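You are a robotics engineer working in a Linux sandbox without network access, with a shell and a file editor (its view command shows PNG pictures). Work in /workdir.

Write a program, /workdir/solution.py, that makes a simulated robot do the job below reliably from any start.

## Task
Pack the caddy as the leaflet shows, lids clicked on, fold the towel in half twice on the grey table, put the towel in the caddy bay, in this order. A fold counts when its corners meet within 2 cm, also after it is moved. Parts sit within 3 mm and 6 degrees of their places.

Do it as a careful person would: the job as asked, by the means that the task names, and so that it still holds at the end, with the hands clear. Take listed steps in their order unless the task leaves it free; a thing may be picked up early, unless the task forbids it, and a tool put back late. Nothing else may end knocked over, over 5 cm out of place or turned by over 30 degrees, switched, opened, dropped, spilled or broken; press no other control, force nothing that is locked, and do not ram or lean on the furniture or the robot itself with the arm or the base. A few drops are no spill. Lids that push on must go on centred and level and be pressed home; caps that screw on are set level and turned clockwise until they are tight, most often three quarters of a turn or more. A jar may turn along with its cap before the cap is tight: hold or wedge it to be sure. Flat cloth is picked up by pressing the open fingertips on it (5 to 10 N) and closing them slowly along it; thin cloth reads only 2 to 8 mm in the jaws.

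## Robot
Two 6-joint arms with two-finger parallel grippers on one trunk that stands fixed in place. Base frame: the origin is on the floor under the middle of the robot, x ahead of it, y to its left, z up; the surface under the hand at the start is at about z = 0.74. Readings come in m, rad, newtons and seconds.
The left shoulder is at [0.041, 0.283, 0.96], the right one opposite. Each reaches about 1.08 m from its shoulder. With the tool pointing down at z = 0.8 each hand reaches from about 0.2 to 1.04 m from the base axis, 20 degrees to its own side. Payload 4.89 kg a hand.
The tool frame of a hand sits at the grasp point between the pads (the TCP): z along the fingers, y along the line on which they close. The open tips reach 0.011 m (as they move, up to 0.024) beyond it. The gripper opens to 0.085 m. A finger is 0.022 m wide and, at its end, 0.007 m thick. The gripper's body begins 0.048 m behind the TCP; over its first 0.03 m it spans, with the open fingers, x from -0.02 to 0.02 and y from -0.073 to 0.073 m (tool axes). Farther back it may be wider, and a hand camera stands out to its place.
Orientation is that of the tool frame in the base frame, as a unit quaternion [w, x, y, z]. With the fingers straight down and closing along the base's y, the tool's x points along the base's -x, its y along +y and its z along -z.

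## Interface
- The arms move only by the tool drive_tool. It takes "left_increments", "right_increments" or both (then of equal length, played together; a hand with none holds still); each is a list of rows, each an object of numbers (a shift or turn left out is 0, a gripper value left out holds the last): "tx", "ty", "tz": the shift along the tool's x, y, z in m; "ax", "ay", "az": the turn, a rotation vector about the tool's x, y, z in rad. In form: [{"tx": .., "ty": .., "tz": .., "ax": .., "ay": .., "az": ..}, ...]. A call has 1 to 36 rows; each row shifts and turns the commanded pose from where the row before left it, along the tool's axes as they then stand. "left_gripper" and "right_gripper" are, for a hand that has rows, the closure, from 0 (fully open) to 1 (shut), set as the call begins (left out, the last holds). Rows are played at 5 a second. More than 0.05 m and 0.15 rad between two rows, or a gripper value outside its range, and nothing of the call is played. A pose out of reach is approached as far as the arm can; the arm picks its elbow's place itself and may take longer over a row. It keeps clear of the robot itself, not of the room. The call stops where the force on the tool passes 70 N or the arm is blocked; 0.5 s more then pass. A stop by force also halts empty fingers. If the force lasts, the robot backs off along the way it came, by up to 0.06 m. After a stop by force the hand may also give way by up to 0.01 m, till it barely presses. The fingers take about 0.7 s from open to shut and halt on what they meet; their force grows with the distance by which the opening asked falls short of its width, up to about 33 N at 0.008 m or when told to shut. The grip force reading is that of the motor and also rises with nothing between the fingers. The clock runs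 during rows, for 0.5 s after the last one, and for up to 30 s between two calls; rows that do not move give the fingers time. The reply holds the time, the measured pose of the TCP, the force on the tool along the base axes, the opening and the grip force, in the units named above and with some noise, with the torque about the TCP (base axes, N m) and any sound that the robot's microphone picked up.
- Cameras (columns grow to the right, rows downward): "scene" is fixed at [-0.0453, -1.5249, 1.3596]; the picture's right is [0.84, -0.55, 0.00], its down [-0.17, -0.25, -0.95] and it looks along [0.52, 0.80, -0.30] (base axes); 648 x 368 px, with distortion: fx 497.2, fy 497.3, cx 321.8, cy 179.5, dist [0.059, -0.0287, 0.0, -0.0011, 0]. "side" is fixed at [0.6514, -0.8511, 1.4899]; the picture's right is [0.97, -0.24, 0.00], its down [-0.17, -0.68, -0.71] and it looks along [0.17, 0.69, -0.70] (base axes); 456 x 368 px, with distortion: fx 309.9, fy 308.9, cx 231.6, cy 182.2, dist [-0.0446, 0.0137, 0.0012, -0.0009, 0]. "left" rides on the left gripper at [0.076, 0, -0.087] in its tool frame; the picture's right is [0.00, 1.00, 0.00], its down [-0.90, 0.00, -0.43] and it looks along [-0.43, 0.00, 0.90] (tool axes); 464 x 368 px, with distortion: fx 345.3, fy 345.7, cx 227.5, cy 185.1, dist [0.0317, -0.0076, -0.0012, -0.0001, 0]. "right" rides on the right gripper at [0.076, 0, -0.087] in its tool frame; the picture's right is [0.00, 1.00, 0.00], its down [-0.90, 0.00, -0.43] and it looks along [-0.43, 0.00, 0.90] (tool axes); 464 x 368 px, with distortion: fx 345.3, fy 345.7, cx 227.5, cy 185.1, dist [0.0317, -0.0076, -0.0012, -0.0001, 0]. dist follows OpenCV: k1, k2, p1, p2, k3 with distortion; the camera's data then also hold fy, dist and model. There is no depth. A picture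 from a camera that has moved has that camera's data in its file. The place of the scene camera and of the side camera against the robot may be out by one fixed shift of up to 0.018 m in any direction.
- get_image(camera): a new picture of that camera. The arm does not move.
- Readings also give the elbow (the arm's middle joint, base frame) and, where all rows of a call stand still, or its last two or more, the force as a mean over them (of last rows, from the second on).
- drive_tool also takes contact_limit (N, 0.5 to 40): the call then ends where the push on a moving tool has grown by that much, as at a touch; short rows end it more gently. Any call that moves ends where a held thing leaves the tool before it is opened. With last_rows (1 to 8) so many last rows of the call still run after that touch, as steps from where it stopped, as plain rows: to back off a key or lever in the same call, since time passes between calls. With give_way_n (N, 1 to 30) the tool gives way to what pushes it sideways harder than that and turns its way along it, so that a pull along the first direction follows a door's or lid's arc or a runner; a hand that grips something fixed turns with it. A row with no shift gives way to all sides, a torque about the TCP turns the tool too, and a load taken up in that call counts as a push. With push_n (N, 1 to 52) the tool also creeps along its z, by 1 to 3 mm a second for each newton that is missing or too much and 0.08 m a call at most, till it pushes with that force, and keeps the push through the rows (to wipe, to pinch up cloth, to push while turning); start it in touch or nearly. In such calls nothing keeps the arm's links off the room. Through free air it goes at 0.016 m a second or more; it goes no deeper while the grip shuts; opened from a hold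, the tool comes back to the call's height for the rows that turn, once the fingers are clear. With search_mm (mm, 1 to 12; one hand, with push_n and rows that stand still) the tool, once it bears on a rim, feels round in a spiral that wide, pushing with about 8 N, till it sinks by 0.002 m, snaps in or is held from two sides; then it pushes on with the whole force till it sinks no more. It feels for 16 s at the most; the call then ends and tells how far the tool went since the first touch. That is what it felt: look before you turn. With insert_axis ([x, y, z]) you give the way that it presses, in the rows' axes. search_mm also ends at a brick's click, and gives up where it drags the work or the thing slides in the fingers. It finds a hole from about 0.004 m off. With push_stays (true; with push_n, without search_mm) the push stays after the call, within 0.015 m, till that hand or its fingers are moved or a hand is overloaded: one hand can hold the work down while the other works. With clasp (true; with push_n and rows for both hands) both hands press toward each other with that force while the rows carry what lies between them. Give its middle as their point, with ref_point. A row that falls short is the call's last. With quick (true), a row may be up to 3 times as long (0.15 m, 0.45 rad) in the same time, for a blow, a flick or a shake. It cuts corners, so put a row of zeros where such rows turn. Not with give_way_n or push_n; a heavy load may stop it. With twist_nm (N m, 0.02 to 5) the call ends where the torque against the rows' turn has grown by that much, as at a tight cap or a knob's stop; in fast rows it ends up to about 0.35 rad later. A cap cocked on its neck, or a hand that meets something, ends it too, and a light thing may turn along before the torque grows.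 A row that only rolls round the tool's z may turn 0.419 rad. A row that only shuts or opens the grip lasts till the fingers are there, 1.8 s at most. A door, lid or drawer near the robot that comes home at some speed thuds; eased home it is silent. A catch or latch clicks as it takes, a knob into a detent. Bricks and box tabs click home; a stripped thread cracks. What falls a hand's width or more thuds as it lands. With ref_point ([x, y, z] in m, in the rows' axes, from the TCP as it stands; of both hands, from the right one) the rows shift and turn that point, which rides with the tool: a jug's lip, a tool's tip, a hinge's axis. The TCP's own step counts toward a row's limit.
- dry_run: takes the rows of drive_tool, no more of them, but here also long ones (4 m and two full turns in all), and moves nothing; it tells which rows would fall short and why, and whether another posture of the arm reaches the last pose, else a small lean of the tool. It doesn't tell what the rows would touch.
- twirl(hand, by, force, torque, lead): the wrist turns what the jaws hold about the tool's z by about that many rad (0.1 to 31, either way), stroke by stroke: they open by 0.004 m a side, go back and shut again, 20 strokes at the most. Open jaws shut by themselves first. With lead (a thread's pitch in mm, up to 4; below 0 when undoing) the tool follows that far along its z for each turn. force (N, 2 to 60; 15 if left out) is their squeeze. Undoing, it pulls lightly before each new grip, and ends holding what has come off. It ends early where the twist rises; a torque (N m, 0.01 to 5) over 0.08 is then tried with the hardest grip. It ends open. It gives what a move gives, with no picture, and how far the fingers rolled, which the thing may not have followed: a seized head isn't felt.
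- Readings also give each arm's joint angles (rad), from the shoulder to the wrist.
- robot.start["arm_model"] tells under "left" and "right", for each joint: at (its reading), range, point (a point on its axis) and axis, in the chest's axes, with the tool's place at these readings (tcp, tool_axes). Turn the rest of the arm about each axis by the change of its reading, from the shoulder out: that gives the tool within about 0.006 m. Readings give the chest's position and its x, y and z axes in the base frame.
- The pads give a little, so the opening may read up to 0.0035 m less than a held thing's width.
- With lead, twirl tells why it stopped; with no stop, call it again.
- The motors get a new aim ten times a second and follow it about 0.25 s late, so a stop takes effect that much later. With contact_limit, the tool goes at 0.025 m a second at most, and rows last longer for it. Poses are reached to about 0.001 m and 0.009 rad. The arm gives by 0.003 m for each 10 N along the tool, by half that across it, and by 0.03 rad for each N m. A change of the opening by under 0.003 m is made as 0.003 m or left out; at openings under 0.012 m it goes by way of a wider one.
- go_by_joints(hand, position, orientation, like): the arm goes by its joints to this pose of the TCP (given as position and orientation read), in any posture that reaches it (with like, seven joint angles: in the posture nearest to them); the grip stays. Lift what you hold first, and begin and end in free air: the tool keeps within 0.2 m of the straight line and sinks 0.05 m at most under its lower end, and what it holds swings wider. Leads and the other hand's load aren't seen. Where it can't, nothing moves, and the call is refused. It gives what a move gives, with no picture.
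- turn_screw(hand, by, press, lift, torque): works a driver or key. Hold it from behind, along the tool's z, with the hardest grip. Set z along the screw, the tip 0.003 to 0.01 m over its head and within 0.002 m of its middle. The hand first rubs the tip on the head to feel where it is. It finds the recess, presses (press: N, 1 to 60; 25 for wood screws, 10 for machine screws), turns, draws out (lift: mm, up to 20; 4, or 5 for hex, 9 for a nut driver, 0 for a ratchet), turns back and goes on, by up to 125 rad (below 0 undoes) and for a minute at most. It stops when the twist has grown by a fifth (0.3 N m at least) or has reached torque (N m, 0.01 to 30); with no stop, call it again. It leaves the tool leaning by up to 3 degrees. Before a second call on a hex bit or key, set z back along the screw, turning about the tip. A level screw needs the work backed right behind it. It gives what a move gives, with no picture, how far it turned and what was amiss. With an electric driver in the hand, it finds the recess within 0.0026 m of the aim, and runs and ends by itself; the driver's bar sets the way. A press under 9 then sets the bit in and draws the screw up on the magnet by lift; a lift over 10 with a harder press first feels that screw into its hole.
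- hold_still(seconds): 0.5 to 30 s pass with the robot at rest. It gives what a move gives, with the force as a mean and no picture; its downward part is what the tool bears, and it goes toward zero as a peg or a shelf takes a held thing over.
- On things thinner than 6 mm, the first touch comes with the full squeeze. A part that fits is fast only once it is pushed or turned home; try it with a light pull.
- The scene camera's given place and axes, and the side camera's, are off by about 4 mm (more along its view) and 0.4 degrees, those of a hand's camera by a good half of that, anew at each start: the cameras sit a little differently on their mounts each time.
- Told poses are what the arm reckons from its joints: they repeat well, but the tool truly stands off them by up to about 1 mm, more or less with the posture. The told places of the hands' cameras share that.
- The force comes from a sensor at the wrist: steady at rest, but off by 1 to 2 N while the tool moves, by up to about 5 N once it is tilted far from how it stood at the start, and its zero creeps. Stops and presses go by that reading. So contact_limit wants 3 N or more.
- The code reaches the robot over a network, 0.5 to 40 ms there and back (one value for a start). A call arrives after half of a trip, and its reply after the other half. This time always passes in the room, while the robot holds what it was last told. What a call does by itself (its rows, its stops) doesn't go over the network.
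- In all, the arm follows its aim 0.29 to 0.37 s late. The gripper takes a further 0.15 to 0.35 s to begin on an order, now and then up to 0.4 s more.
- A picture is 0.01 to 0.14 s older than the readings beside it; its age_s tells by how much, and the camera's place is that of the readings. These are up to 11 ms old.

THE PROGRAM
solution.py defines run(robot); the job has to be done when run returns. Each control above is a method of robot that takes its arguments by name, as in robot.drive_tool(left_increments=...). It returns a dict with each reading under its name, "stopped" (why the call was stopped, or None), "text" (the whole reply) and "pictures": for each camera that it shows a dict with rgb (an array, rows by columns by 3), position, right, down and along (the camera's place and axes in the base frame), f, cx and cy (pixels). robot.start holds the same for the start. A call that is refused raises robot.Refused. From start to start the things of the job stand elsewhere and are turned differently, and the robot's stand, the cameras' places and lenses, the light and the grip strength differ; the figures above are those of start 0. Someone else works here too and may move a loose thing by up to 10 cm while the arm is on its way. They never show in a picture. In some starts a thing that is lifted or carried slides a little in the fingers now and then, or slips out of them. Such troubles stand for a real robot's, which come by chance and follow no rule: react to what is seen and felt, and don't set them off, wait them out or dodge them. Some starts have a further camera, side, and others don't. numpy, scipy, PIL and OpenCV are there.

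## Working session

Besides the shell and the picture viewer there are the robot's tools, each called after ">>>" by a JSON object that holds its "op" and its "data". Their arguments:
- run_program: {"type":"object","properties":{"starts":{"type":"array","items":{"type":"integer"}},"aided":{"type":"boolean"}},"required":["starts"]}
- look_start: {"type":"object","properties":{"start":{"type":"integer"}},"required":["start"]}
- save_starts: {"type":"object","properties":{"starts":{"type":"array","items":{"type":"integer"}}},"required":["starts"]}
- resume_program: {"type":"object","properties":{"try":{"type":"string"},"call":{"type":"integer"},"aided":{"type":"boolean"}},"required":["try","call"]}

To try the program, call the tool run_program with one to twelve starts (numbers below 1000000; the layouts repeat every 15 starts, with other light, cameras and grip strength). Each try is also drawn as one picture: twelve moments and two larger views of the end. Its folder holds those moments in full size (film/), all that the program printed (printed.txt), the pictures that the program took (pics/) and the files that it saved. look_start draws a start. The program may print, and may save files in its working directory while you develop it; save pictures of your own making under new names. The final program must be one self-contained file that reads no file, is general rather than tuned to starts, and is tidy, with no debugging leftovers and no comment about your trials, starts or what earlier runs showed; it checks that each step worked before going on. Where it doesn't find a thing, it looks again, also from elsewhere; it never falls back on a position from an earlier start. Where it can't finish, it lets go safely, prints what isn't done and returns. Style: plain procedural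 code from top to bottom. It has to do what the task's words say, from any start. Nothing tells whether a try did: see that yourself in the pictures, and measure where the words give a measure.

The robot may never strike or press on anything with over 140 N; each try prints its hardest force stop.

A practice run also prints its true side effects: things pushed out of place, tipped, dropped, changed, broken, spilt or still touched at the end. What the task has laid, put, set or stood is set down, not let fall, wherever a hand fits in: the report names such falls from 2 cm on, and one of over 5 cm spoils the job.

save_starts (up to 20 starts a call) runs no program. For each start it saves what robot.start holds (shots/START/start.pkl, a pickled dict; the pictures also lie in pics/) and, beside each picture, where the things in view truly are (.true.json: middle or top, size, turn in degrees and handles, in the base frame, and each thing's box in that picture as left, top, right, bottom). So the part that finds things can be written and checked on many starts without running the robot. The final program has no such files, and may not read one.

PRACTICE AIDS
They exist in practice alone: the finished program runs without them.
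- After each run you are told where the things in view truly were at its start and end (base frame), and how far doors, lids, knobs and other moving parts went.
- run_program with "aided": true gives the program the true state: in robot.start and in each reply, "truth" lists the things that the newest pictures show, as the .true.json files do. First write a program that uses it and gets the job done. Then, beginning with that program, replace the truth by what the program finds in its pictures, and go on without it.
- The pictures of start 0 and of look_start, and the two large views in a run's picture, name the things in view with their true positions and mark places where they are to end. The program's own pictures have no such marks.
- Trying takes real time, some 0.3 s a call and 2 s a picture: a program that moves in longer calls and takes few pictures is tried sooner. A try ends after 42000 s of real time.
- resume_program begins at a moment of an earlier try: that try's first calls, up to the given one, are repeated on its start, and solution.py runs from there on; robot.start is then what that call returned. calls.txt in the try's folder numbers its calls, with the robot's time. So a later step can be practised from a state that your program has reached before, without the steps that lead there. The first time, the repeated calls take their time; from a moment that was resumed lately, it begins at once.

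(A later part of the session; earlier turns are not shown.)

>>> {"op": "run_program", "data": {"starts": [0,1,3,4,5,6,7,8,9,10,11,12], "aided": true}}

```text
start 0: the program ran to its end; ended at 533 s after 314 calls; force stops 0; side effects: none; picture: runs/006_start0/film.png
truly, at the start (base frame, m): training caddy middle [0.761, -0.401, 0.77], turned -96.0 degrees; caddy divider middle [0.965, -0.324, 0.782], turned -90.0 degrees; caddy divider middle [0.965, -0.36, 0.782], turned -90.0 degrees; caddy divider middle [0.965, -0.396, 0.782], turned -90.0 degrees; black stopwatch middle [0.979, -0.491, 0.75], turned 51.0 degrees; sports bottle middle [0.974, -0.049, 0.81], turned -85.0 degrees; sports bottle middle [0.888, 0.075, 0.81], turned -27.0 degrees; sports bottle middle [0.688, -0.097, 0.81], turned 63.0 degrees; sports bottle middle [0.865, -0.153, 0.81], turned 165.0 degrees; bottle lid middle [0.695, 0.067, 0.757], turned -177.0 degrees; bottle lid middle [0.953, -0.162, 0.757], turned 137.0 degrees; bottle lid middle [0.793, 0.036, 0.757], turned -35.0 degrees; bottle lid middle [0.786, -0.068, 0.757], turned 29.0 degrees; towel middle [0.829, 0.267, 0.755], its own corners [[0.889, 0.351, 0.743], [0.908, 0.199, 0.743], [0.805, 0.199, 0.796], [0.671, 0.371, 0.743]], 42% lying open; grey table top [0.945, -0.125, 0.74], turned -90.0 degrees; caddy bay top [0.73, -0.37, 0.744], turned -96.0 degrees
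truly, at the end (base frame, m): training caddy middle [0.76, -0.406, 0.77], turned -96.0 degrees; caddy divider middle [0.865, -0.322, 0.782], turned -96.0 degrees; caddy divider middle [0.858, -0.389, 0.782], turned -96.0 degrees; caddy divider middle [0.851, -0.457, 0.782], turned -96.0 degrees; black stopwatch middle [0.979, -0.491, 0.75], turned 51.0 degrees; sports bottle middle [0.232, -0.6, 0.027], turned -44.0 degrees; sports bottle middle [0.863, -0.355, 0.814], turned -58.0 degrees; sports bottle middle [0.854, -0.423, 0.814], turned 34.0 degrees; sports bottle middle [0.849, -0.489, 0.814], turned 147.0 degrees; bottle lid middle [0.87, -0.287, 0.761], turned 150.0 degrees; bottle lid middle [0.863, -0.355, 0.889], turned 122.0 degrees; bottle lid middle [0.854, -0.423, 0.89], turned -59.0 degrees; bottle lid middle [0.728, -0.389, 0.761], turned 8.0 degrees; towel middle [0.829, 0.267, 0.755], its own corners [[0.889, 0.351, 0.743], [0.908, 0.199, 0.743], [0.805, 0.199, 0.796], [0.671, 0.371, 0.743]], 42% lying open; grey table top [0.945, -0.125, 0.74], turned -90.0 degrees; caddy bay top [0.73, -0.375, 0.744], turned -96.0 degrees

start 1: the program ran to its end; ended at 620 s after 355 calls; force stops 0; side effects: none; picture: runs/006_start1/film.png
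truly, at the start (base frame, m): training caddy middle [0.761, -0.446, 0.77], turned -94.0 degrees; caddy divider middle [0.965, -0.374, 0.782], turned -90.0 degrees; caddy divider middle [0.965, -0.41, 0.782], turned -90.0 degrees; caddy divider middle [0.965, -0.446, 0.782], turned -90.0 degrees; black stopwatch middle [0.991, -0.564, 0.75], turned 61.0 degrees; sports bottle middle [1.068, 0.045, 0.81], turned -91.0 degrees; sports bottle middle [1.016, -0.297, 0.81], turned 11.0 degrees; sports bottle middle [0.755, 0.022, 0.81], turned 39.0 degrees; sports bottle middle [0.969, -0.03, 0.81], turned -19.0 degrees; bottle lid middle [0.688, -0.177, 0.757], turned 40.0 degrees; bottle lid middle [0.868, -0.135, 0.757], turned -15.0 degrees; bottle lid middle [0.775, -0.079, 0.757], turned 149.0 degrees; bottle lid middle [0.83, -0.22, 0.757], turned -128.0 degrees; towel middle [0.798, 0.245, 0.756], its own corners [[0.873, 0.335, 0.746], [0.881, 0.179, 0.743], [0.746, 0.131, 0.762], [0.642, 0.351, 0.743]], 42% lying open; grey table top [0.945, -0.175, 0.74], turned -90.0 degrees; caddy bay top [0.73, -0.416, 0.744], turned -94.0 degrees
truly, at the end (base frame, m): training caddy middle [0.759, -0.443, 0.77], turned -95.0 degrees; caddy divider middle [0.862, -0.356, 0.782], turned -95.0 degrees; caddy divider middle [0.857, -0.416, 0.782], turned -95.0 degrees; caddy divider middle [0.85, -0.492, 0.782], turned -95.0 degrees; black stopwatch middle [0.684, -0.567, 0.768], turned -78.0 degrees; sports bottle middle [1.068, 0.045, 0.81], turned -91.0 degrees; sports bottle middle [0.756, -0.314, 0.794], turned -175.0 degrees; sports bottle middle [0.857, -0.457, 0.814], turned 7.0 degrees; sports bottle middle [0.532, -0.337, 0.027], turned -81.0 degrees; bottle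 lid middle [0.866, -0.322, 0.761], turned 19.0 degrees; bottle lid middle [0.86, -0.383, 0.761], turned -28.0 degrees; bottle lid middle [0.845, -0.455, 0.892], turned 119.0 degrees; bottle lid middle [0.847, -0.526, 0.761], turned 174.0 degrees; towel middle [0.798, 0.245, 0.756], its own corners [[0.873, 0.335, 0.746], [0.881, 0.179, 0.743], [0.746, 0.131, 0.762], [0.642, 0.351, 0.743]], 42% lying open; grey table top [0.945, -0.175, 0.74], turned -90.0 degrees; caddy bay top [0.727, -0.413, 0.744], turned -95.0 degrees

start 3: the program ran to its end; ended at 637 s after 363 calls; force stops 0; side effects: none; picture: runs/006_start3/film.png
truly, at the start (base frame, m): training caddy middle [0.77, -0.474, 0.77], turned -87.0 degrees; caddy divider middle [0.965, -0.374, 0.782], turned -90.0 degrees; caddy divider middle [0.965, -0.41, 0.782], turned -90.0 degrees; caddy divider middle [0.965, -0.446, 0.782], turned -90.0 degrees; black stopwatch middle [0.973, -0.537, 0.75], turned 8.0 degrees; sports bottle middle [0.858, -0.23, 0.81], turned 112.0 degrees; sports bottle middle [1.034, 0.133, 0.81], turned 106.0 degrees; sports bottle middle [0.951, -0.067, 0.81], turned -102.0 degrees; sports bottle middle [0.956, -0.201, 0.81], turned -54.0 degrees; bottle lid middle [0.831, -0.035, 0.757], turned -54.0 degrees; bottle lid middle [0.725, -0.146, 0.757], turned -106.0 degrees; bottle lid middle [0.737, -0.227, 0.757], turned -169.0 degrees; bottle lid middle [0.691, -0.051, 0.757], turned -165.0 degrees; towel middle [0.816, 0.233, 0.756], its own corners [[0.888, 0.33, 0.744], [0.895, 0.172, 0.743], [0.808, 0.181, 0.785], [0.65, 0.316, 0.743]], 40% lying open; grey table top [0.945, -0.175, 0.74], turned -90.0 degrees; caddy bay top [0.735,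 -0.448, 0.744], turned -87.0 degrees
truly, at the end (base frame, m): training caddy middle [0.771, -0.474, 0.77], turned -87.0 degrees; caddy divider middle [0.862, -0.375, 0.782], turned -87.0 degrees; caddy divider middle [0.865, -0.443, 0.782], turned -87.0 degrees; caddy divider middle [0.868, -0.51, 0.782], turned -87.0 degrees; black stopwatch middle [0.716, -0.614, 0.754], turned -88.0 degrees; sports bottle middle [0.933, -0.257, 0.767], turned 73.0 degrees; sports bottle middle [1.034, 0.133, 0.81], turned 106.0 degrees; sports bottle middle [0.951, -0.067, 0.81], turned -102.0 degrees; sports bottle middle [0.956, -0.201, 0.81], turned -54.0 degrees; bottle lid middle [0.86, -0.34, 0.761], turned -74.0 degrees; bottle lid middle [0.864, -0.409, 0.761], turned -154.0 degrees; bottle lid middle [0.867, -0.477, 0.761], turned -178.0 degrees; bottle lid middle [0.87, -0.546, 0.761], turned 177.0 degrees; towel middle [0.816, 0.233, 0.756], its own corners [[0.888, 0.33, 0.744], [0.895, 0.172, 0.743], [0.808, 0.181, 0.785], [0.65, 0.316, 0.743]], 40% lying open; grey table top [0.945, -0.175, 0.74], turned -90.0 degrees; caddy bay top [0.736, -0.449, 0.744], turned -87.0 degrees

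start 4: the program ran to its end; ended at 516 s after 317 calls; force stops 0; side effects: none; picture: runs/006_start4/film.png
truly, at the start (base frame, m): training caddy middle [0.77, -0.477, 0.77], turned -90.0 degrees; caddy divider middle [0.965, -0.424, 0.782], turned -90.0 degrees; caddy divider middle [0.965, -0.46, 0.782], turned -90.0 degrees; caddy divider middle [0.965, -0.496, 0.782], turned -90.0 degrees; black stopwatch middle [0.9, -0.753, 0.75], turned -17.0 degrees; sports bottle middle [0.914, -0.262, 0.81], turned -102.0 degrees; sports bottle middle [0.927, 0.035, 0.81], turned -37.0 degrees; sports bottle middle [1.006, -0.258, 0.81], turned 91.0 degrees; sports bottle middle [0.946, -0.065, 0.81], turned 97.0 degrees; bottle lid middle [0.69, -0.228, 0.757], turned 74.0 degrees; bottle lid middle [0.664, -0.039, 0.757], turned -147.0 degrees; bottle lid middle [0.849, -0.073, 0.757], turned -64.0 degrees; bottle lid middle [0.798, -0.201, 0.757], turned 117.0 degrees; towel middle [0.789, 0.163, 0.756], its own corners [[0.856, 0.258, 0.744], [0.876, 0.099, 0.743], [0.751, 0.114, 0.81], [0.619, 0.255, 0.743]], 42% lying open; grey table top [0.945, -0.225, 0.74], turned -90.0 degrees; caddy bay top [0.736, -0.449, 0.744], turned -90.0 degrees
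truly, at the end (base frame, m): training caddy middle [0.77, -0.474, 0.77], turned -90.0 degrees; caddy divider middle [0.865, -0.38, 0.782], turned -90.0 degrees; caddy divider middle [0.865, -0.447, 0.782], turned -90.0 degrees; caddy divider middle [0.864, -0.516, 0.782], turned -90.0 degrees; black stopwatch middle [0.706, -0.604, 0.768], turned -75.0 degrees; sports bottle middle [0.865, -0.349, 0.814], turned -109.0 degrees; sports bottle middle [-0.175, -0.254, 0.027], turned 51.0 degrees; sports bottle middle [0.866, -0.482, 0.814], turned 89.0 degrees; sports bottle middle [-0.012, -0.553, 0.027], turned -2.0 degrees; bottle lid middle [0.866, -0.349, 0.89], turned 53.0 degrees; bottle lid middle [0.866, -0.413, 0.761], turned -174.0 degrees; bottle lid middle [0.866, -0.482, 0.889], turned -78.0 degrees; bottle lid middle [0.863, -0.549, 0.761], turned 104.0 degrees; towel middle [0.789, 0.163, 0.756], its own corners [[0.856, 0.258, 0.744], [0.876, 0.099, 0.743], [0.751, 0.114, 0.81], [0.619, 0.255, 0.743]], 42% lying open; grey table top [0.945, -0.225, 0.74], turned -90.0 degrees; caddy bay top [0.736, -0.447, 0.744], turned -90.0 degrees

start 5: the program ran to its end; ended at 590 s after 375 calls; force stops 0; side effects: tc lid orange on the floor; picture: runs/006_start5/film.png
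truly, at the start (base frame, m): training caddy middle [0.775, -0.338, 0.77], turned -90.0 degrees; caddy divider middle [0.965, -0.274, 0.782], turned -90.0 degrees; caddy divider middle [0.965, -0.31, 0.782], turned -90.0 degrees; caddy divider middle [0.965, -0.346, 0.782], turned -90.0 degrees; black stopwatch middle [0.81, -0.577, 0.75], turned 104.0 degrees; sports bottle middle [0.992, -0.093, 0.81], turned -69.0 degrees; sports bottle middle [0.966, 0.038, 0.81], turned -141.0 degrees; sports bottle middle [0.867, -0.088, 0.81], turned 94.0 degrees; sports bottle middle [0.706, -0.121, 0.81], turned 110.0 degrees; bottle lid middle [0.917, 0.169, 0.757], turned -11.0 degrees; bottle lid middle [0.67, 0.022, 0.757], turned 123.0 degrees; bottle lid middle [0.837, 0.047, 0.757], turned -20.0 degrees; bottle lid middle [0.78, -0.032, 0.757], turned 0.0 degrees; towel middle [0.795, 0.348, 0.756], its own corners [[0.863, 0.45, 0.744], [0.872, 0.287, 0.743], [0.744, 0.201, 0.743], [0.622, 0.431, 0.743]], 44% lying open; grey table top [0.945, -0.075, 0.74], turned -90.0 degrees; caddy bay top [0.741, -0.31, 0.744], turned -90.0 degrees
truly, at the end (base frame, m): training caddy middle [0.777, -0.336, 0.77], turned -89.0 degrees; caddy divider middle [0.871, -0.24, 0.782], turned -89.0 degrees; caddy divider middle [0.872, -0.308, 0.782], turned -89.0 degrees; caddy divider middle [0.872, -0.376, 0.782], turned -89.0 degrees; black stopwatch middle [0.719, -0.474, 0.754], turned -89.0 degrees; sports bottle middle [0.87, -0.206, 0.814], turned -80.0 degrees; sports bottle middle [0.011, -0.338, 0.027], turned -82.0 degrees; sports bottle middle [0.873, -0.343, 0.814], turned 76.0 degrees; sports bottle middle [0.872, -0.412, 0.814], turned 92.0 degrees; bottle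 lid middle [0.87, -0.206, 0.889], turned -51.0 degrees; bottle lid middle [0.871, -0.273, 0.761], turned 98.0 degrees; bottle lid middle [0.873, -0.343, 0.889], turned -49.0 degrees; bottle lid middle [0.007, -1.114, 0.015], turned 36.0 degrees; towel middle [0.795, 0.348, 0.756], its own corners [[0.863, 0.45, 0.744], [0.872, 0.287, 0.743], [0.744, 0.201, 0.743], [0.622, 0.431, 0.743]], 44% lying open; grey table top [0.945, -0.075, 0.74], turned -90.0 degrees; caddy bay top [0.742, -0.309, 0.744], turned -89.0 degrees

start 6: the program ran to its end; ended at 523 s after 316 calls; force stops 0; side effects: none; picture: runs/006_start6/film.png
truly, at the start (base frame, m): training caddy middle [0.772, -0.348, 0.77], turned -94.0 degrees; caddy divider middle [0.965, -0.274, 0.782], turned -90.0 degrees; caddy divider middle [0.965, -0.31, 0.782], turned -90.0 degrees; caddy divider middle [0.965, -0.346, 0.782], turned -90.0 degrees; black stopwatch middle [0.953, -0.59, 0.75], turned -3.0 degrees; sports bottle middle [1.012, 0.07, 0.81], turned -44.0 degrees; sports bottle middle [0.914, -0.092, 0.81], turned 47.0 degrees; sports bottle middle [0.979, -0.201, 0.81], turned 172.0 degrees; sports bottle middle [0.688, 0.011, 0.81], turned 40.0 degrees; bottle lid middle [0.724, 0.114, 0.757], turned -177.0 degrees; bottle lid middle [0.793, -0.117, 0.757], turned -37.0 degrees; bottle lid middle [0.775, -0.014, 0.757], turned 73.0 degrees; bottle lid middle [0.676, -0.087, 0.757], turned -128.0 degrees; towel middle [0.806, 0.329, 0.756], its own corners [[0.876, 0.424, 0.743], [0.89, 0.267, 0.742], [0.762, 0.206, 0.76], [0.639, 0.424, 0.743]], 43% lying open; grey table top [0.945, -0.075, 0.74], turned -90.0 degrees; caddy bay top [0.74, -0.318, 0.744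], turned -94.0 degrees
truly, at the end (base frame, m): training caddy middle [0.771, -0.349, 0.77], turned -94.0 degrees; caddy divider middle [0.873, -0.261, 0.782], turned -94.0 degrees; caddy divider middle [0.868, -0.323, 0.782], turned -94.0 degrees; caddy divider middle [0.862, -0.397, 0.782], turned -94.0 degrees; black stopwatch middle [0.699, -0.48, 0.754], turned -95.0 degrees; sports bottle middle [0.876, -0.228, 0.814], turned -103.0 degrees; sports bottle middle [0.873, -0.294, 0.814], turned 31.0 degrees; sports bottle middle [0.168, -0.458, 0.027], turned 118.0 degrees; sports bottle middle [0.863, -0.431, 0.814], turned 8.0 degrees; bottle lid middle [0.876, -0.228, 0.889], turned 150.0 degrees; bottle lid middle [0.873, -0.294, 0.889], turned -76.0 degrees; bottle lid middle [0.866, -0.364, 0.761], turned 49.0 degrees; bottle lid middle [0.863, -0.431, 0.889], turned -159.0 degrees; towel middle [0.806, 0.329, 0.756], its own corners [[0.876, 0.424, 0.743], [0.89, 0.267, 0.742], [0.762, 0.206, 0.76], [0.639, 0.424, 0.743]], 43% lying open; grey table top [0.945, -0.075, 0.74], turned -90.0 degrees; caddy bay top [0.739, -0.319, 0.744], turned -94.0 degrees

start 7: the program ran to its end; ended at 532 s after 335 calls; force stops 0; side effects: tc lid red on the floor; picture: runs/006_start7/film.png
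truly, at the start (base frame, m): training caddy middle [0.775, -0.387, 0.77], turned -90.0 degrees; caddy divider middle [0.965, -0.324, 0.782], turned -90.0 degrees; caddy divider middle [0.965, -0.36, 0.782], turned -90.0 degrees; caddy divider middle [0.965, -0.396, 0.782], turned -90.0 degrees; black stopwatch middle [0.981, -0.551, 0.75], turned 24.0 degrees; sports bottle middle [0.862, -0.067, 0.81], turned -95.0 degrees; sports bottle middle [0.851, 0.055, 0.81], turned 44.0 degrees; sports bottle middle [0.785, -0.167, 0.81], turned -14.0 degrees; sports bottle middle [1.007, -0.167, 0.81], turned -51.0 degrees; bottle lid middle [0.705, -0.159, 0.757], turned 174.0 degrees; bottle lid middle [0.972, -0.04, 0.757], turned 36.0 degrees; bottle lid middle [0.725, 0.085, 0.757], turned 111.0 degrees; bottle lid middle [0.721, -0.075, 0.757], turned -37.0 degrees; towel middle [0.804, 0.278, 0.756], its own corners [[0.889, 0.358, 0.743], [0.885, 0.196, 0.743], [0.785, 0.249, 0.786], [0.656, 0.398, 0.743]], 39% lying open; grey table top [0.945, -0.125, 0.74], turned -90.0 degrees; caddy bay top [0.741, -0.36, 0.744], turned -90.0 degrees
truly, at the end (base frame, m): training caddy middle [0.775, -0.388, 0.77], turned -90.0 degrees; caddy divider middle [0.87, -0.292, 0.782], turned -90.0 degrees; caddy divider middle [0.87, -0.36, 0.782], turned -90.0 degrees; caddy divider middle [0.869, -0.428, 0.782], turned -90.0 degrees; black stopwatch middle [0.715, -0.524, 0.754], turned -90.0 degrees; sports bottle middle [0.87, -0.256, 0.814], turned -111.0 degrees; sports bottle middle [0.869, -0.326, 0.814], turned 22.0 degrees; sports bottle middle [0.871, -0.394, 0.814], turned -30.0 degrees; sports bottle middle [1.194, -0.23, 0.767], turned -47.0 degrees;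 bottle lid middle [-0.54, -0.03, 0.016], turned 4.0 degrees; bottle lid middle [0.869, -0.326, 0.889], turned 25.0 degrees; bottle lid middle [0.871, -0.394, 0.889], turned 77.0 degrees; bottle lid middle [0.87, -0.463, 0.761], turned -53.0 degrees; towel middle [0.804, 0.278, 0.756], its own corners [[0.889, 0.358, 0.743], [0.885, 0.196, 0.743], [0.785, 0.249, 0.786], [0.656, 0.398, 0.743]], 39% lying open; grey table top [0.945, -0.125, 0.74], turned -90.0 degrees; caddy bay top [0.741, -0.36, 0.744], turned -90.0 degrees

start 8: the program ran to its end; ended at 612 s after 347 calls; force stops 0; side effects: none; picture: runs/006_start8/film.png
truly, at the start (base frame, m): training caddy middle [0.758, -0.419, 0.77], turned -94.0 degrees; caddy divider middle [0.965, -0.374, 0.782], turned -90.0 degrees; caddy divider middle [0.965, -0.41, 0.782], turned -90.0 degrees; caddy divider middle [0.965, -0.446, 0.782], turned -90.0 degrees; black stopwatch middle [0.969, -0.577, 0.75], turned -159.0 degrees; sports bottle middle [1.054, -0.116, 0.81], turned 69.0 degrees; sports bottle middle [0.78, -0.167, 0.81], turned 89.0 degrees; sports bottle middle [0.988, -0.225, 0.81], turned -112.0 degrees; sports bottle middle [0.814, 0.048, 0.81], turned -127.0 degrees; bottle lid middle [1.032, -0.007, 0.757], turned 54.0 degrees; bottle lid middle [0.912, -0.074, 0.757], turned 152.0 degrees; bottle lid middle [0.712, -0.088, 0.757], turned -63.0 degrees; bottle lid middle [0.657, -0.198, 0.757], turned 26.0 degrees; towel middle [0.79, 0.216, 0.757], its own corners [[0.853, 0.314, 0.743], [0.873, 0.16, 0.742], [0.771, 0.123, 0.783], [0.618, 0.298, 0.743]], 41% lying open; grey table top [0.945, -0.175, 0.74], turned -90.0 degrees; caddy bay top [0.726,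 -0.389, 0.744], turned -94.0 degrees
truly, at the end (base frame, m): training caddy middle [0.753, -0.427, 0.77], turned -95.0 degrees; caddy divider middle [0.856, -0.34, 0.782], turned -95.0 degrees; caddy divider middle [0.85, -0.408, 0.782], turned -95.0 degrees; caddy divider middle [0.82, -0.455, 0.782], turned 2.0 degrees; black stopwatch middle [0.969, -0.577, 0.75], turned -159.0 degrees; sports bottle middle [0.472, -0.252, 0.027], turned 4.0 degrees; sports bottle middle [0.853, -0.372, 0.814], turned 66.0 degrees; sports bottle middle [0.851, -0.44, 0.814], turned -129.0 degrees; sports bottle middle [0.809, -0.51, 0.83], turned -151.0 degrees; bottle lid middle [1.032, -0.018, 0.757], turned 49.0 degrees; bottle lid middle [0.853, -0.372, 0.889], turned 126.0 degrees; bottle lid middle [0.851, -0.441, 0.89], turned -84.0 degrees; bottle lid middle [0.868, -0.512, 0.847], turned -47.0 degrees; towel middle [0.79, 0.216, 0.757], its own corners [[0.853, 0.314, 0.743], [0.873, 0.16, 0.742], [0.771, 0.123, 0.783], [0.618, 0.298, 0.743]], 41% lying open; grey table top [0.945, -0.175, 0.74], turned -90.0 degrees; caddy bay top [0.721, -0.397, 0.744], turned -95.0 degrees

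start 9: the program ran to its end; ended at 567 s after 366 calls; force stops 0; side effects: tc watch on the floor; picture: runs/006_start9/film.png
truly, at the start (base frame, m): training caddy middle [0.75, -0.524, 0.77], turned -89.0 degrees; caddy divider middle [0.965, -0.424, 0.782], turned -90.0 degrees; caddy divider middle [0.965, -0.46, 0.782], turned -90.0 degrees; caddy divider middle [0.965, -0.496, 0.782], turned -90.0 degrees; black stopwatch middle [0.886, -0.768, 0.75], turned 74.0 degrees; sports bottle middle [0.857, -0.064, 0.81], turned 41.0 degrees; sports bottle middle [0.923, -0.272, 0.81], turned -129.0 degrees; sports bottle middle [0.995, -0.119, 0.81], turned -101.0 degrees; sports bottle middle [1.016, 0.011, 0.81], turned -29.0 degrees; bottle lid middle [0.723, -0.012, 0.757], turned -169.0 degrees; bottle lid middle [0.73, -0.138, 0.757], turned 172.0 degrees; bottle lid middle [0.823, -0.276, 0.757], turned -6.0 degrees; bottle lid middle [0.652, -0.223, 0.757], turned -81.0 degrees; towel middle [0.788, 0.179, 0.757], its own corners [[0.855, 0.273, 0.744], [0.87, 0.116, 0.742], [0.766, 0.089, 0.79], [0.622, 0.268, 0.743]], 41% lying open; caddy bay top [0.716, -0.497, 0.744], turned -89.0 degrees
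truly, at the end (base frame, m): training caddy middle [0.75, -0.525, 0.77], turned -89.0 degrees; caddy divider middle [0.844, -0.429, 0.782], turned -89.0 degrees; caddy divider middle [0.845, -0.497, 0.782], turned -89.0 degrees; caddy divider middle [0.846, -0.564, 0.782], turned -89.0 degrees; black stopwatch middle [-0.338, -1.201, 0.01], turned 155.0 degrees; sports bottle middle [0.845, -0.395, 0.814], turned 25.0 degrees; sports bottle middle [0.848, -0.461, 0.814], turned -132.0 degrees; sports bottle middle [0.845, -0.531, 0.814], turned -110.0 degrees; sports bottle middle [-0.283, -0.579, 0.027], turned -4.0 degrees; bottle lid middle [0.702, -0.446, 0.761], turned 168.0 degrees; bottle lid middle [0.848, -0.461, 0.89], turned 153.0 degrees; bottle lid middle [0.845, -0.531, 0.889], turned -25.0 degrees; bottle lid middle [0.85, -0.601, 0.761], turned -92.0 degrees; towel middle [0.788, 0.179, 0.757], its own corners [[0.855, 0.273, 0.744], [0.87, 0.116, 0.742], [0.766, 0.089, 0.79], [0.622, 0.268, 0.743]], 41% lying open; grey table top [0.945, -0.225, 0.74], turned -90.0 degrees; caddy bay top [0.716, -0.498, 0.744], turned -89.0 degrees

start 10: the program ran to its end; ended at 585 s after 354 calls; force stops 0; side effects: tc lid orange on the floor; picture: runs/006_start10/film.png
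truly, at the start (base frame, m): training caddy middle [0.764, -0.369, 0.77], turned -91.0 degrees; caddy divider middle [0.965, -0.274, 0.782], turned -90.0 degrees; caddy divider middle [0.965, -0.31, 0.782], turned -90.0 degrees; caddy divider middle [0.965, -0.346, 0.782], turned -90.0 degrees; black stopwatch middle [0.961, -0.438, 0.75], turned -22.0 degrees; sports bottle middle [0.864, -0.087, 0.81], turned 76.0 degrees; sports bottle middle [0.869, 0.178, 0.81], turned -94.0 degrees; sports bottle middle [1.033, 0.131, 0.81], turned 143.0 degrees; sports bottle middle [0.851, 0.008, 0.81], turned -10.0 degrees; bottle lid middle [0.733, -0.129, 0.757], turned 131.0 degrees; bottle lid middle [0.732, 0.019, 0.757], turned -66.0 degrees; bottle lid middle [0.952, -0.117, 0.757], turned -127.0 degrees; bottle lid middle [0.967, 0.042, 0.757], turned -169.0 degrees; towel middle [0.797, 0.349, 0.756], its own corners [[0.842, 0.454, 0.743], [0.896, 0.293, 0.743], [0.783, 0.316, 0.778], [0.61, 0.401, 0.743]], 42% lying open; grey table top [0.945, -0.075, 0.74], turned -90.0 degrees; caddy bay top [0.731, -0.341, 0.744], turned -91.0 degrees
truly, at the end (base frame, m): training caddy middle [0.764, -0.366, 0.77], turned -92.0 degrees; caddy divider middle [0.862, -0.273, 0.782], turned -92.0 degrees; caddy divider middle [0.86, -0.341, 0.782], turned -92.0 degrees; caddy divider middle [0.857, -0.409, 0.782], turned -92.0 degrees; black stopwatch middle [0.696, -0.494, 0.768], turned -76.0 degrees; sports bottle middle [0.863, -0.238, 0.814], turned 60.0 degrees; sports bottle middle [0.862, -0.306, 0.814], turned -126.0 degrees; sports bottle middle [0.571, -0.251, 0.027], turned -96.0 degrees; sports bottle middle [0.856, -0.444, 0.814], turned -35.0 degrees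; bottle lid middle [0.863, -0.238, 0.89], turned 114.0 degrees; bottle lid middle [0.862, -0.306, 0.889], turned -94.0 degrees; bottle lid middle [0.86, -0.375, 0.761], turned -138.0 degrees; bottle lid middle [-0.584, -0.513, 0.015], turned -108.0 degrees; towel middle [0.797, 0.349, 0.756], its own corners [[0.842, 0.454, 0.743], [0.896, 0.293, 0.743], [0.783, 0.316, 0.778], [0.61, 0.401, 0.743]], 42% lying open; grey table top [0.945, -0.075, 0.74], turned -90.0 degrees; caddy bay top [0.731, -0.337, 0.744], turned -92.0 degrees

start 11: the program ran to its end; ended at 663 s after 372 calls; force stops 0; side effects: none; picture: runs/006_start11/film.png
truly, at the start (base frame, m): training caddy middle [0.778, -0.333, 0.77], turned -88.0 degrees; caddy divider middle [0.965, -0.224, 0.782], turned -90.0 degrees; caddy divider middle [0.965, -0.26, 0.782], turned -90.0 degrees; caddy divider middle [0.965, -0.296, 0.782], turned -90.0 degrees; black stopwatch middle [0.886, -0.586, 0.75], turned -71.0 degrees; sports bottle middle [0.977, -0.112, 0.81], turned -65.0 degrees; sports bottle middle [0.662, 0.051, 0.81], turned -147.0 degrees; sports bottle middle [0.831, 0.045, 0.81], turned -83.0 degrees; sports bottle middle [0.963, 0.119, 0.81], turned -25.0 degrees; bottle lid middle [0.842, 0.18, 0.757], turned 168.0 degrees; bottle lid middle [0.788, -0.094, 0.757], turned -141.0 degrees; bottle lid middle [0.693, 0.184, 0.757], turned -128.0 degrees; bottle lid middle [0.879, -0.054, 0.757], turned 169.0 degrees; towel middle [0.835, 0.397, 0.757], its own corners [[0.86, 0.486, 0.743], [0.942, 0.344, 0.746], [0.829, 0.284, 0.783], [0.651, 0.443, 0.743]], 40% lying open; grey table top [0.945, -0.025, 0.74], turned -90.0 degrees; caddy bay top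 [0.743, -0.307, 0.744], turned -88.0 degrees
truly, at the end (base frame, m): training caddy middle [0.777, -0.316, 0.77], turned -88.0 degrees; caddy divider middle [0.869, -0.257, 0.76], turned -88.0 degrees; caddy divider middle [0.872, -0.326, 0.774], turned -88.0 degrees; caddy divider middle [0.874, -0.353, 0.782], turned -88.0 degrees; black stopwatch middle [0.723, -0.454, 0.754], turned -88.0 degrees; sports bottle middle [0.035, -0.423, 0.027], turned -90.0 degrees; sports bottle middle [0.868, -0.281, 0.812], turned 167.0 degrees; sports bottle middle [1.0, -0.427, 0.767], turned 166.0 degrees; sports bottle middle [0.799, -0.404, 0.801], turned -18.0 degrees; bottle lid middle [0.868, -0.184, 0.761], turned 129.0 degrees; bottle lid middle [0.984, -0.157, 0.757], turned 47.0 degrees; bottle lid middle [0.879, -0.303, 0.776], turned -163.0 degrees; bottle lid middle [0.875, -0.387, 0.761], turned 160.0 degrees; towel middle [0.835, 0.397, 0.757], its own corners [[0.86, 0.486, 0.743], [0.942, 0.344, 0.746], [0.829, 0.284, 0.783], [0.651, 0.443, 0.743]], 40% lying open; grey table top [0.945, -0.025, 0.74], turned -90.0 degrees; caddy bay top [0.742, -0.29, 0.744], turned -88.0 degrees

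start 12: the program ran to its end; ended at 564 s after 345 calls; force stops 0; side effects: none; picture: runs/006_start12/film.png
truly, at the start (base frame, m): training caddy middle [0.761, -0.395, 0.77], turned -83.0 degrees; caddy divider middle [0.965, -0.224, 0.782], turned -90.0 degrees; caddy divider middle [0.965, -0.26, 0.782], turned -90.0 degrees; caddy divider middle [0.965, -0.296, 0.782], turned -90.0 degrees; black stopwatch middle [0.972, -0.38, 0.75], turned -154.0 degrees; sports bottle middle [0.725, -0.128, 0.81], turned -108.0 degrees; sports bottle middle [0.799, -0.015, 0.81], turned 115.0 degrees; sports bottle middle [1.038, -0.076, 0.81], turned 89.0 degrees; sports bottle middle [0.92, -0.005, 0.81], turned 98.0 degrees; bottle lid middle [0.878, 0.158, 0.757], turned -149.0 degrees; bottle lid middle [0.732, 0.134, 0.757], turned -67.0 degrees; bottle lid middle [0.675, -0.006, 0.757], turned -170.0 degrees; bottle lid middle [0.897, -0.099, 0.757], turned 44.0 degrees; towel middle [0.858, 0.318, 0.756], its own corners [[0.93, 0.416, 0.743], [0.938, 0.257, 0.743], [0.853, 0.263, 0.773], [0.692, 0.411, 0.743]], 41% lying open; grey table top [0.945, -0.025, 0.74], turned -90.0 degrees; caddy bay top [0.724, -0.372, 0.744], turned -83.0 degrees
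truly, at the end (base frame, m): training caddy middle [0.759, -0.395, 0.77], turned -84.0 degrees; caddy divider middle [0.842, -0.29, 0.782], turned -84.0 degrees; caddy divider middle [0.85, -0.357, 0.782], turned -84.0 degrees; caddy divider middle [0.857, -0.425, 0.782], turned -84.0 degrees; black stopwatch middle [0.747, -0.361, 0.754], turned 166.0 degrees; sports bottle middle [0.839, -0.256, 0.814], turned -118.0 degrees; sports bottle middle [0.848, -0.324, 0.814], turned 99.0 degrees; sports bottle middle [-0.52, -0.542, 0.027], turned -76.0 degrees; sports bottle middle [0.862, -0.459, 0.814], turned 83.0 degrees; bottle lid middle [0.839, -0.256, 0.889], turned -174.0 degrees; bottle lid middle [0.848, -0.324, 0.889], turned -96.0 degrees; bottle lid middle [0.855, -0.391, 0.761], turned 166.0 degrees; bottle lid middle [0.862, -0.459, 0.889], turned 31.0 degrees; towel middle [0.858, 0.318, 0.756], its own corners [[0.93, 0.416, 0.743], [0.938, 0.257, 0.743], [0.853, 0.263, 0.773], [0.692, 0.411, 0.743]], 41% lying open; grey table top [0.945, -0.025, 0.74], turned -90.0 degrees; caddy bay top [0.722, -0.371, 0.744], turned -84.0 degrees
```

```bash
cd /workdir; grep -v "track\|slot \[\|find_div\|sight" runs/006_start0/log.txt | cut -c1-260 | tail -n +5
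```

```text
[  49.0 c35] divider at (0.0028, 0) [ 2.4649 -0.4999 56.0387] [0.7 1.5 0.9] [-0.2   0.04 -0.04]
[  59.5 c36]    ! wait<insert_divider ['the right tool went since the first touch: [-0.0044, 0.001, -0.0559]', 'stopped in row 1 (right hand): it sank and bears again, or is held from two sides; the commanded pose is now the measured one']
[  59.5 c36] divider at (0.0028, 0) [-1.7351  0.6001 -0.2613] [0.6 1.  2. ] [-0.04  0.   -0.01]
[  60.9 c37] divider left -0.0003 [0.2 0.7 1.4]
[  89.6 c57] divider at (-0.0025, 0.0012) [-3.1339  1.4227 55.8387] [0.6 0.4 1. ] [-0.08  0.08 -0.01]
[  98.9 c58]    ! wait<insert_divider ['the right tool went since the first touch: [0.0019, -0.0016, -0.0561]', 'stopped in row 1 (right hand): it sank and bears again, or is held from two sides; the commanded pose is now the measured one']
[  98.9 c58] divider at (-0.0025, 0.0012) [-1.0339 -0.1773 -0.1613] [0.5 0.7 1.4] [-0.15  0.1  -0.03]
[ 100.2 c59] divider left -0.0002 [0.7 0.6 1.1]
[ 126.0 c76] divider at (0, -0.0018) [-0.2    -0.9361 50.0387] [ 1.   2.3 -0.2] [ 0.11  0.02 -0.07]
[ 147.0 c77]    ! wait<insert_divider ['the right tool went since the first touch: [-0.0015, -0.0032, -0.0002]']
[ 147.0 c77] divider at (0, -0.0018) [-1.3    -5.1361 -0.5613] [7.7 5.8 7.6] [ 0.01 -0.19 -0.14]
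[ 148.1 c78] divider left -0.0007 [ 7.5  6.1 16.1]
[ 168.6 c91] grip ('bottle', 'green') 0.0388 19.6 [ 0.4 -0.2 -0.3]
[ 169.7 c92] pick ('bottle', 'green') -> ('right', (0.35130874671369894), 0.0, True)
[ 180.7 c97] bottle left 0.0005 [0.4 0.2 0.9] [0.0004 0.0001]
[ 183.2 c100] bottle off [0.0004 0.0008 0.    ] 0.5446
[ 197.8 c108] grip ('bottle', 'orange') 0.0396 19.6 [ 0.4 -0.2  0.8]
[ 199.1 c109] pick ('bottle', 'orange') -> ('right', (0.18680269621733475), 0.0, True)
[ 207.9 c112] bottle left -0.0003 [0.6 0.6 0.4] [0.0006 0.0007]
[ 210.3 c115] bottle off [0.0007 0.0011 0.    ] 0.5545
[ 228.1 c126] grip ('bottle', 'yellow') 0.0396 18.9 [ 0.4  1.3 -0.4]
[ 229.4 c127] pick ('bottle', 'yellow') -> ('right', (0.4053165949683063), 0.2792526803190927, True)
[ 238.6 c130] bottle left -0.0002 [0.  0.8 1.2] [ 0.0005 -0.0004]
[ 241.2 c133] bottle off [-0.0007  0.0001  0.    ] 0.5273
[ 255.2 c142] grip ('bottle', 'red') 0.0392 19.0 [-0.1  0.9  3. ]
[ 256.3 c143] pick ('bottle', 'red') -> ('right', (0.2518634230911412), 0.4188790204786391, True)
[ 261.5 c147] find_caddy -> None
[ 263.1 c149] find_caddy -> None
[ 265.5 c151] find_caddy -> None
[ 268.9 c153] find_caddy -> None
[ 271.6 c155] find_caddy -> None
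[ 274.0 c157] find_caddy -> None
[ 276.4 c159] find_caddy -> None
[ 276.4 c159] Trying again: can't find the caddy
[ 277.8 c160]    ! wait<set_jaws<release ['heard: thud']
[ 278.7 c161]    ! move<travel ['heard: thud']
[ 296.5 c172] Trying again: can't find a bottle
[ 298.8 c173] GAVE UP stow_next failed
[ 317.7 c184] grip ('lid', 'red') 0.0472 31.6 [0.5 0.4 0.2]
[ 318.8 c185] pick ('lid', 'red') -> ('right', (0.5189184111962638), 0.0, True)
[ 331.5 c192] lid touch -0.0245 [-0.1 -0.3  0.2] []
[ 333.1 c193] lid push 20 -0.0476 [-1.4  0.5 12. ] []
[ 334.9 c194] lid push 35 -0.0493 [-4.2  1.7 33.5] []
[ 336.5 c195] lid push 50 -0.0516 [-1.1  2.7 48.7] []
[ 338.2 c196] lid eased -0.0480 [0.  1.3 5.8] []
[ 339.9 c197]    ! wait<set_jaws<release<click_lid ['heard: thud']
[ 359.5 c210] grip ('lid', 'green') 0.0480 32.0 [-0.2 -0.1  0. ]
[ 360.8 c211] pick ('lid', 'green') -> ('right', (0.42307573142509036), 0.0, True)
[ 369.6 c215] lid touch -0.0111 [ 0.1 -0.3  1.1] []
[ 371.3 c216] lid push 20 -0.0113 [ 0.1 -0.4 19.4] []
[ 373.0 c217] lid push 35 -0.0228 [-1.6 -0.2 27.7] []
[ 374.7 c218] lid push 50 -0.0234 [-3.3  0.6 48.3] []
[ 376.4 c219] lid eased -0.0223 [1.9 0.7 4.3] []
[ 396.1 c233] grip ('lid', 'orange') 0.0484 27.0 [0.2 0.3 0.5]
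[ 397.4 c234] pick ('lid', 'orange') -> ('right', (0.31927720309918367), 0.0, True)
[ 403.5 c238] find_caddy -> [ 0.7297 -0.3742 -0.1134]
[ 407.7 c242] find_caddy -> [ 0.7301 -0.3742 -0.113 ]
[ 411.9 c246] find_caddy -> [ 0.7301 -0.3741 -0.1125]
[ 411.9 c246] Trying again: the caddy doesn't stay where it was seen
[ 413.3 c247]    ! wait<set_jaws<release ['heard: thud']
[ 434.4 c260] grip ('lid', 'yellow') 0.0472 32.3 [0.3 0.8 0.1]
[ 435.6 c261] pick ('lid', 'yellow') -> ('right', (0.14851104133631793), 0.13962634015954636, False)
[ 453.1 c270] grip ('lid', 'yellow') 0.0472 31.9 [0.3 0.4 0.7]
[ 454.4 c271] pick ('lid', 'yellow') -> ('right', (0.23639856600125075), 0.0, True)
[ 462.3 c275] lid touch -0.0113 [ 0.1 -0.8  1.6] []
[ 464.0 c276]    ! wait<click_lid ['heard: snap']
[ 464.0 c276] lid push 20 -0.0125 [-1.3 -0.4 18.9] []
[ 465.6 c277] lid push 35 -0.0195 [-2.5  0.6 30.4] []
[ 467.3 c278] lid push 50 -0.0227 [-3.1 -0.7 49.1] []
[ 469.0 c279] lid eased -0.0223 [ 2.  -0.7  3.6] []
[ 486.5 c291] Trying again: the orange lid isn't where it was seen
[ 503.6 c301] Trying again: the orange lid isn't where it was seen
[ 504.6 c302] GAVE UP stow_next failed
[ 508.5 c304] find_watch -> [ 0.9792 -0.4906  2.461 ]
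[ 514.2 c306] find_watch -> None
[ 514.2 c306] Trying again: the black watch isn't where it was seen
[ 520.9 c309] find_watch -> [ 0.9793 -0.4906  2.4688]
[ 526.7 c311] find_watch -> None
[ 526.7 c311] Trying again: the black watch isn't where it was seen
[ 527.8 c312] GAVE UP stow_watch failed
[ 533.3 c314] wall 1715.4477
```

```bash
cd /workdir; grep -h "left the tool" runs/006_start*/log.txt -c | tr '\n' ' '; echo; grep -B2 "left the tool" runs/006_start*/log.txt | cut -c10-200; echo; for s in 1 3 4 5 6 7 8 9 10 11 12; do echo "== $s"; grep "lid touch\|lid push\|snap\|lid eased" runs/006_start$s/log.txt | sed -E 's/^\[[^]]*\] //; s/lid //; s/\[ *-?[0-9.]+ +-?[0-9.]+ +(-?[0-9.]+) *\] \[\]/\1N/; s/ *! ([a-z_]+)<.*snap.*/SNAP(\1)/' | tr '\n' ';' | sed 's/touch/\ntouch/g' | grep -v "touch -0.024"; echo; done
```

```text
0 0 0 2 6 2 0 0 0 2 2 0 
start11/log.txt-[ 320.0 c182] find_caddy -> None
start11/log.txt-[ 322.5 c184] find_caddy -> None
start11/log.txt:[ 324.5 c185]    ! move<travel<search_for<hover_at ['heard: thud', 'stopped in row 7 (right hand): the held thing left the tool; the commanded pose is now the measured one']
start11/log.txt:[ 324.5 c185] Trying again: a move was stopped: stopped in row 7 (right hand): the held thing left the tool; the commanded pose is now the measured one

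start12/log.txt-[  66.1 c37] divider left 0.0003 [ 0.3 -0.8  1.5]
start12/log.txt-[  72.8 c41] find_dividers -> [array([ 0.9643, -0.2598,  0.0032]), array([ 0.9643, -0.2238, -0.0022])]
start12/log.txt:[  87.0 c50]    ! move<pick_divider<insert_divider ['stopped in row 2 (right hand): the held thing left the tool; the commanded pose is now the measured one']
start12/log.txt:[  87.0 c50] Trying again: a move was stopped: stopped in row 2 (right hand): the held thing left the tool; the commanded pose is now the measured one

start12/log.txt-[ 254.1 c148] sight ('bottle', 'green') -> [ 1.0347 -0.0777  0.    ]
start12/log.txt-[ 262.9 c154] grip ('bottle', 'green') 0.0384 17.4 [ 0.7 -2.3  1.8]
start12/log.txt:[ 264.1 c155]    ! move<pick<fetch<stow_bottle ['stopped in row 2 (right hand): the held thing left the tool; the commanded pose is now the measured one']
start12/log.txt:[ 264.1 c155] Trying again: a move was stopped: stopped in row 2 (right hand): the held thing left the tool; the commanded pose is now the measured one

start12/log.txt-[ 551.8 c335] find_caddy -> None
start12/log.txt-[ 555.1 c337] find_caddy -> None
start12/log.txt:[ 557.1 c338]    ! move<travel<search_for<hover_at ['heard: thud', 'stopped in row 7 (right hand): the held thing left the tool; the commanded pose is now the measured one']
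start12/log.txt:[ 557.1 c338] Trying again: a move was stopped: stopped in row 7 (right hand): the held thing left the tool; the commanded pose is now the measured one

start3/log.txt-[ 152.1 c92] grip ('bottle', 'red') 0.0384 19.7 [0.3 0.1 0.4]
start3/log.txt-[ 153.4 c93] pick ('bottle', 'red') -> ('right', (0.09931336148598718), 0.0, True)
start3/log.txt:[ 154.8 c94]    ! move<travel<hover_at<stow_bottle ['stopped in row 4 (right hand): the held thing left the tool; the commanded pose is now the measured one']
start3/log.txt:[ 154.8 c94] Trying again: a move was stopped: stopped in row 4 (right hand): the held thing left the tool; the commanded pose is now the measured one

start7/log.txt-[ 227.9 c141] grip ('bottle', 'orange') 0.0396 21.4 [0.9 1.5 1.4]
start7/log.txt-[ 228.9 c142] pick ('bottle', 'orange') -> ('right', (0.12691549633056354), 0.4188790204786391, True)
start7/log.txt:[ 230.2 c143]    ! move<travel<hover_at<stow_bottle ['stopped in row 4 (right hand): the held thing left the tool; the commanded pose is now the measured one']
start7/log.txt:[ 230.2 c143] Trying again: a move was stopped: stopped in row 4 (right hand): the held thing left the tool; the commanded pose is now the measured one

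start8/log.txt-[  22.6 c17] read_leaflet -> ['red', 'yellow', 'green', 'orange']
start8/log.txt-[  26.4 c19] find_dividers -> [array([ 0.9658, -0.4462, -0.0025]), array([ 0.9658, -0.4102, -0.0006]), array([ 0.9658, -0.3742, -0.0002])]
start8/log.txt:[  37.6 c26]    ! move<pick_divider<insert_divider ['stopped in row 2 (right hand): the held thing left the tool; the commanded pose is now the measured one']
start8/log.txt:[  37.6 c26] Trying again: a move was stopped: stopped in row 2 (right hand): the held thing left the tool; the commanded pose is now the measured one

== 1

touch -0.0256 0.4N;push 20 -0.0470 14.6N;push 35 -0.0493 33.3N;push 50 -0.0506 48.3N;eased -0.0473 5.9N;
touch 0.0001 0.7N;push 20 -0.0072 12.8N;push 35 -0.0160 27.9N;push 50 -0.0234 50.1N;eased -0.0225 3.7N;

== 3

touch -0.0261 0.2N;push 20 -0.0563 0.2N;push 35 -0.0734 22.5N;push 50 -0.0745 49.6N;eased -0.0727 3.N;
touch -0.0250 0.3N;push 20 -0.0555 -0.3N;push 35 -0.0727 23.6N;push 50 -0.0728 48.8N;eased -0.0726 4.9N;

== 4

touch -0.0106 1.1N;push 20 -0.0117 18.7N;push 35 -0.0243 24.6N;push 50 -0.0248 49.9N;eased -0.0241 3.6N;
touch -0.0254 0.6N;push 20 -0.0477 2.9N;push 35 -0.0506 31.8N;push 50 -0.0526 47.7N;eased -0.0486 5.4N;
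touch -0.0025 0.2N;push 20 -0.0122 17.4N;SNAP(wait);push 35 -0.0189 31.N;push 50 -0.0231 48.8N;eased -0.0227 3.4N;
touch -0.0258 0.8N;push 20 -0.0416 16.6N;push 35 -0.0425 34.8N;push 50 -0.0436 49.8N;eased -0.0407 3.8N;

== 5

touch -0.0109 0.8N;SNAP(wait);push 20 -0.0131 16.9N;push 35 -0.0238 29.2N;push 50 -0.0243 50.3N;eased -0.0239 3.1N;
touch -0.0105 1.N;push 20 -0.0111 18.4N;SNAP(wait);push 35 -0.0232 29.7N;push 50 -0.0238 48.4N;eased -0.0232 2.7N;

== 6

touch -0.0111 1.2N;push 20 -0.0120 19.2N;SNAP(wait);push 35 -0.0233 28.3N;push 50 -0.0234 50.2N;eased -0.0230 2.4N;
touch -0.0252 0.2N;push 20 -0.0472 14.N;push 35 -0.0472 34.7N;push 50 -0.0471 50.8N;eased -0.0472 4.N;
touch -0.0013 -0.1N;SNAP(wait);push 20 -0.0134 16.6N;push 35 -0.0229 31.4N;push 50 -0.0237 49.9N;eased -0.0227 2.8N;
touch -0.0001 0.8N;push 20 -0.0112 14.2N;push 35 -0.0238 22.3N;SNAP(wait);push 50 -0.0250 49.9N;eased -0.0244 3.3N;

== 7

touch -0.0106 2.1N;SNAP(wait);push 20 -0.0122 18.6N;push 35 -0.0187 31.5N;push 50 -0.0238 48.8N;eased -0.0233 2.8N;
touch -0.0104 1.8N;push 20 -0.0128 17.6N;SNAP(wait);push 35 -0.0163 31.3N;push 50 -0.0232 48.6N;eased -0.0227 2.9N;

== 8

touch -0.0079 0.6N;push 20 -0.0088 20.1N;push 35 -0.0165 30.7N;push 50 -0.0222 49.7N;eased -0.0210 2.4N;
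touch -0.0000 1.5N;push 20 -0.0034 17.1N;SNAP(wait);push 35 -0.0232 24.7N;push 50 -0.0232 49.6N;eased -0.0228 3.8N;

== 9

touch 0.0001 0.6N;push 20 -0.0015 18.7N;push 35 -0.0190 21.3N;push 50 -0.0237 47.7N;eased -0.0226 3.5N;
touch -0.0239 0.5N;push 20 -0.0484 10.9N;push 35 -0.0503 33.9N;push 50 -0.0514 49.N;eased -0.0481 5.N;
touch -0.0108 1.3N;push 20 -0.0113 20.2N;SNAP(wait);push 35 -0.0192 30.5N;push 50 -0.0243 48.8N;eased -0.0237 3.1N;

== 10

touch -0.0101 1.3N;push 20 -0.0105 20.1N;push 35 -0.0227 23.2N;push 50 -0.0237 48.7N;eased -0.0232 4.4N;
touch -0.0113 1.6N;SNAP(wait);push 20 -0.0131 17.8N;push 35 -0.0235 29.7N;push 50 -0.0240 48.9N;eased -0.0237 3.4N;

== 11

touch -0.0009 1.7N;push 20 -0.0035 18.N;push 35 -0.0058 34.5N;push 50 -0.0084 47.N;eased -0.0037 5.7N;
touch 0.0068 1.8N;push 20 0.0054 19.5N;push 35 0.0023 32.6N;push 50 -0.0001 48.9N;eased 0.0040 6.6N;

== 12

touch -0.0004 0.3N;push 20 -0.0120 16.6N;SNAP(wait);push 35 -0.0236 27.3N;push 50 -0.0238 48.8N;eased -0.0235 2.4N;
touch -0.0111 1.4N;SNAP(wait);push 20 -0.0149 15.4N;push 35 -0.0236 32.N;push 50 -0.0243 49.3N;eased -0.0241 3.5N;
touch -0.0115 1.1N;push 20 -0.0119 20.2N;SNAP(wait);push 35 -0.0233 25.7N;push 50 -0.0238 49.7N;eased -0.0230 3.5N;
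```

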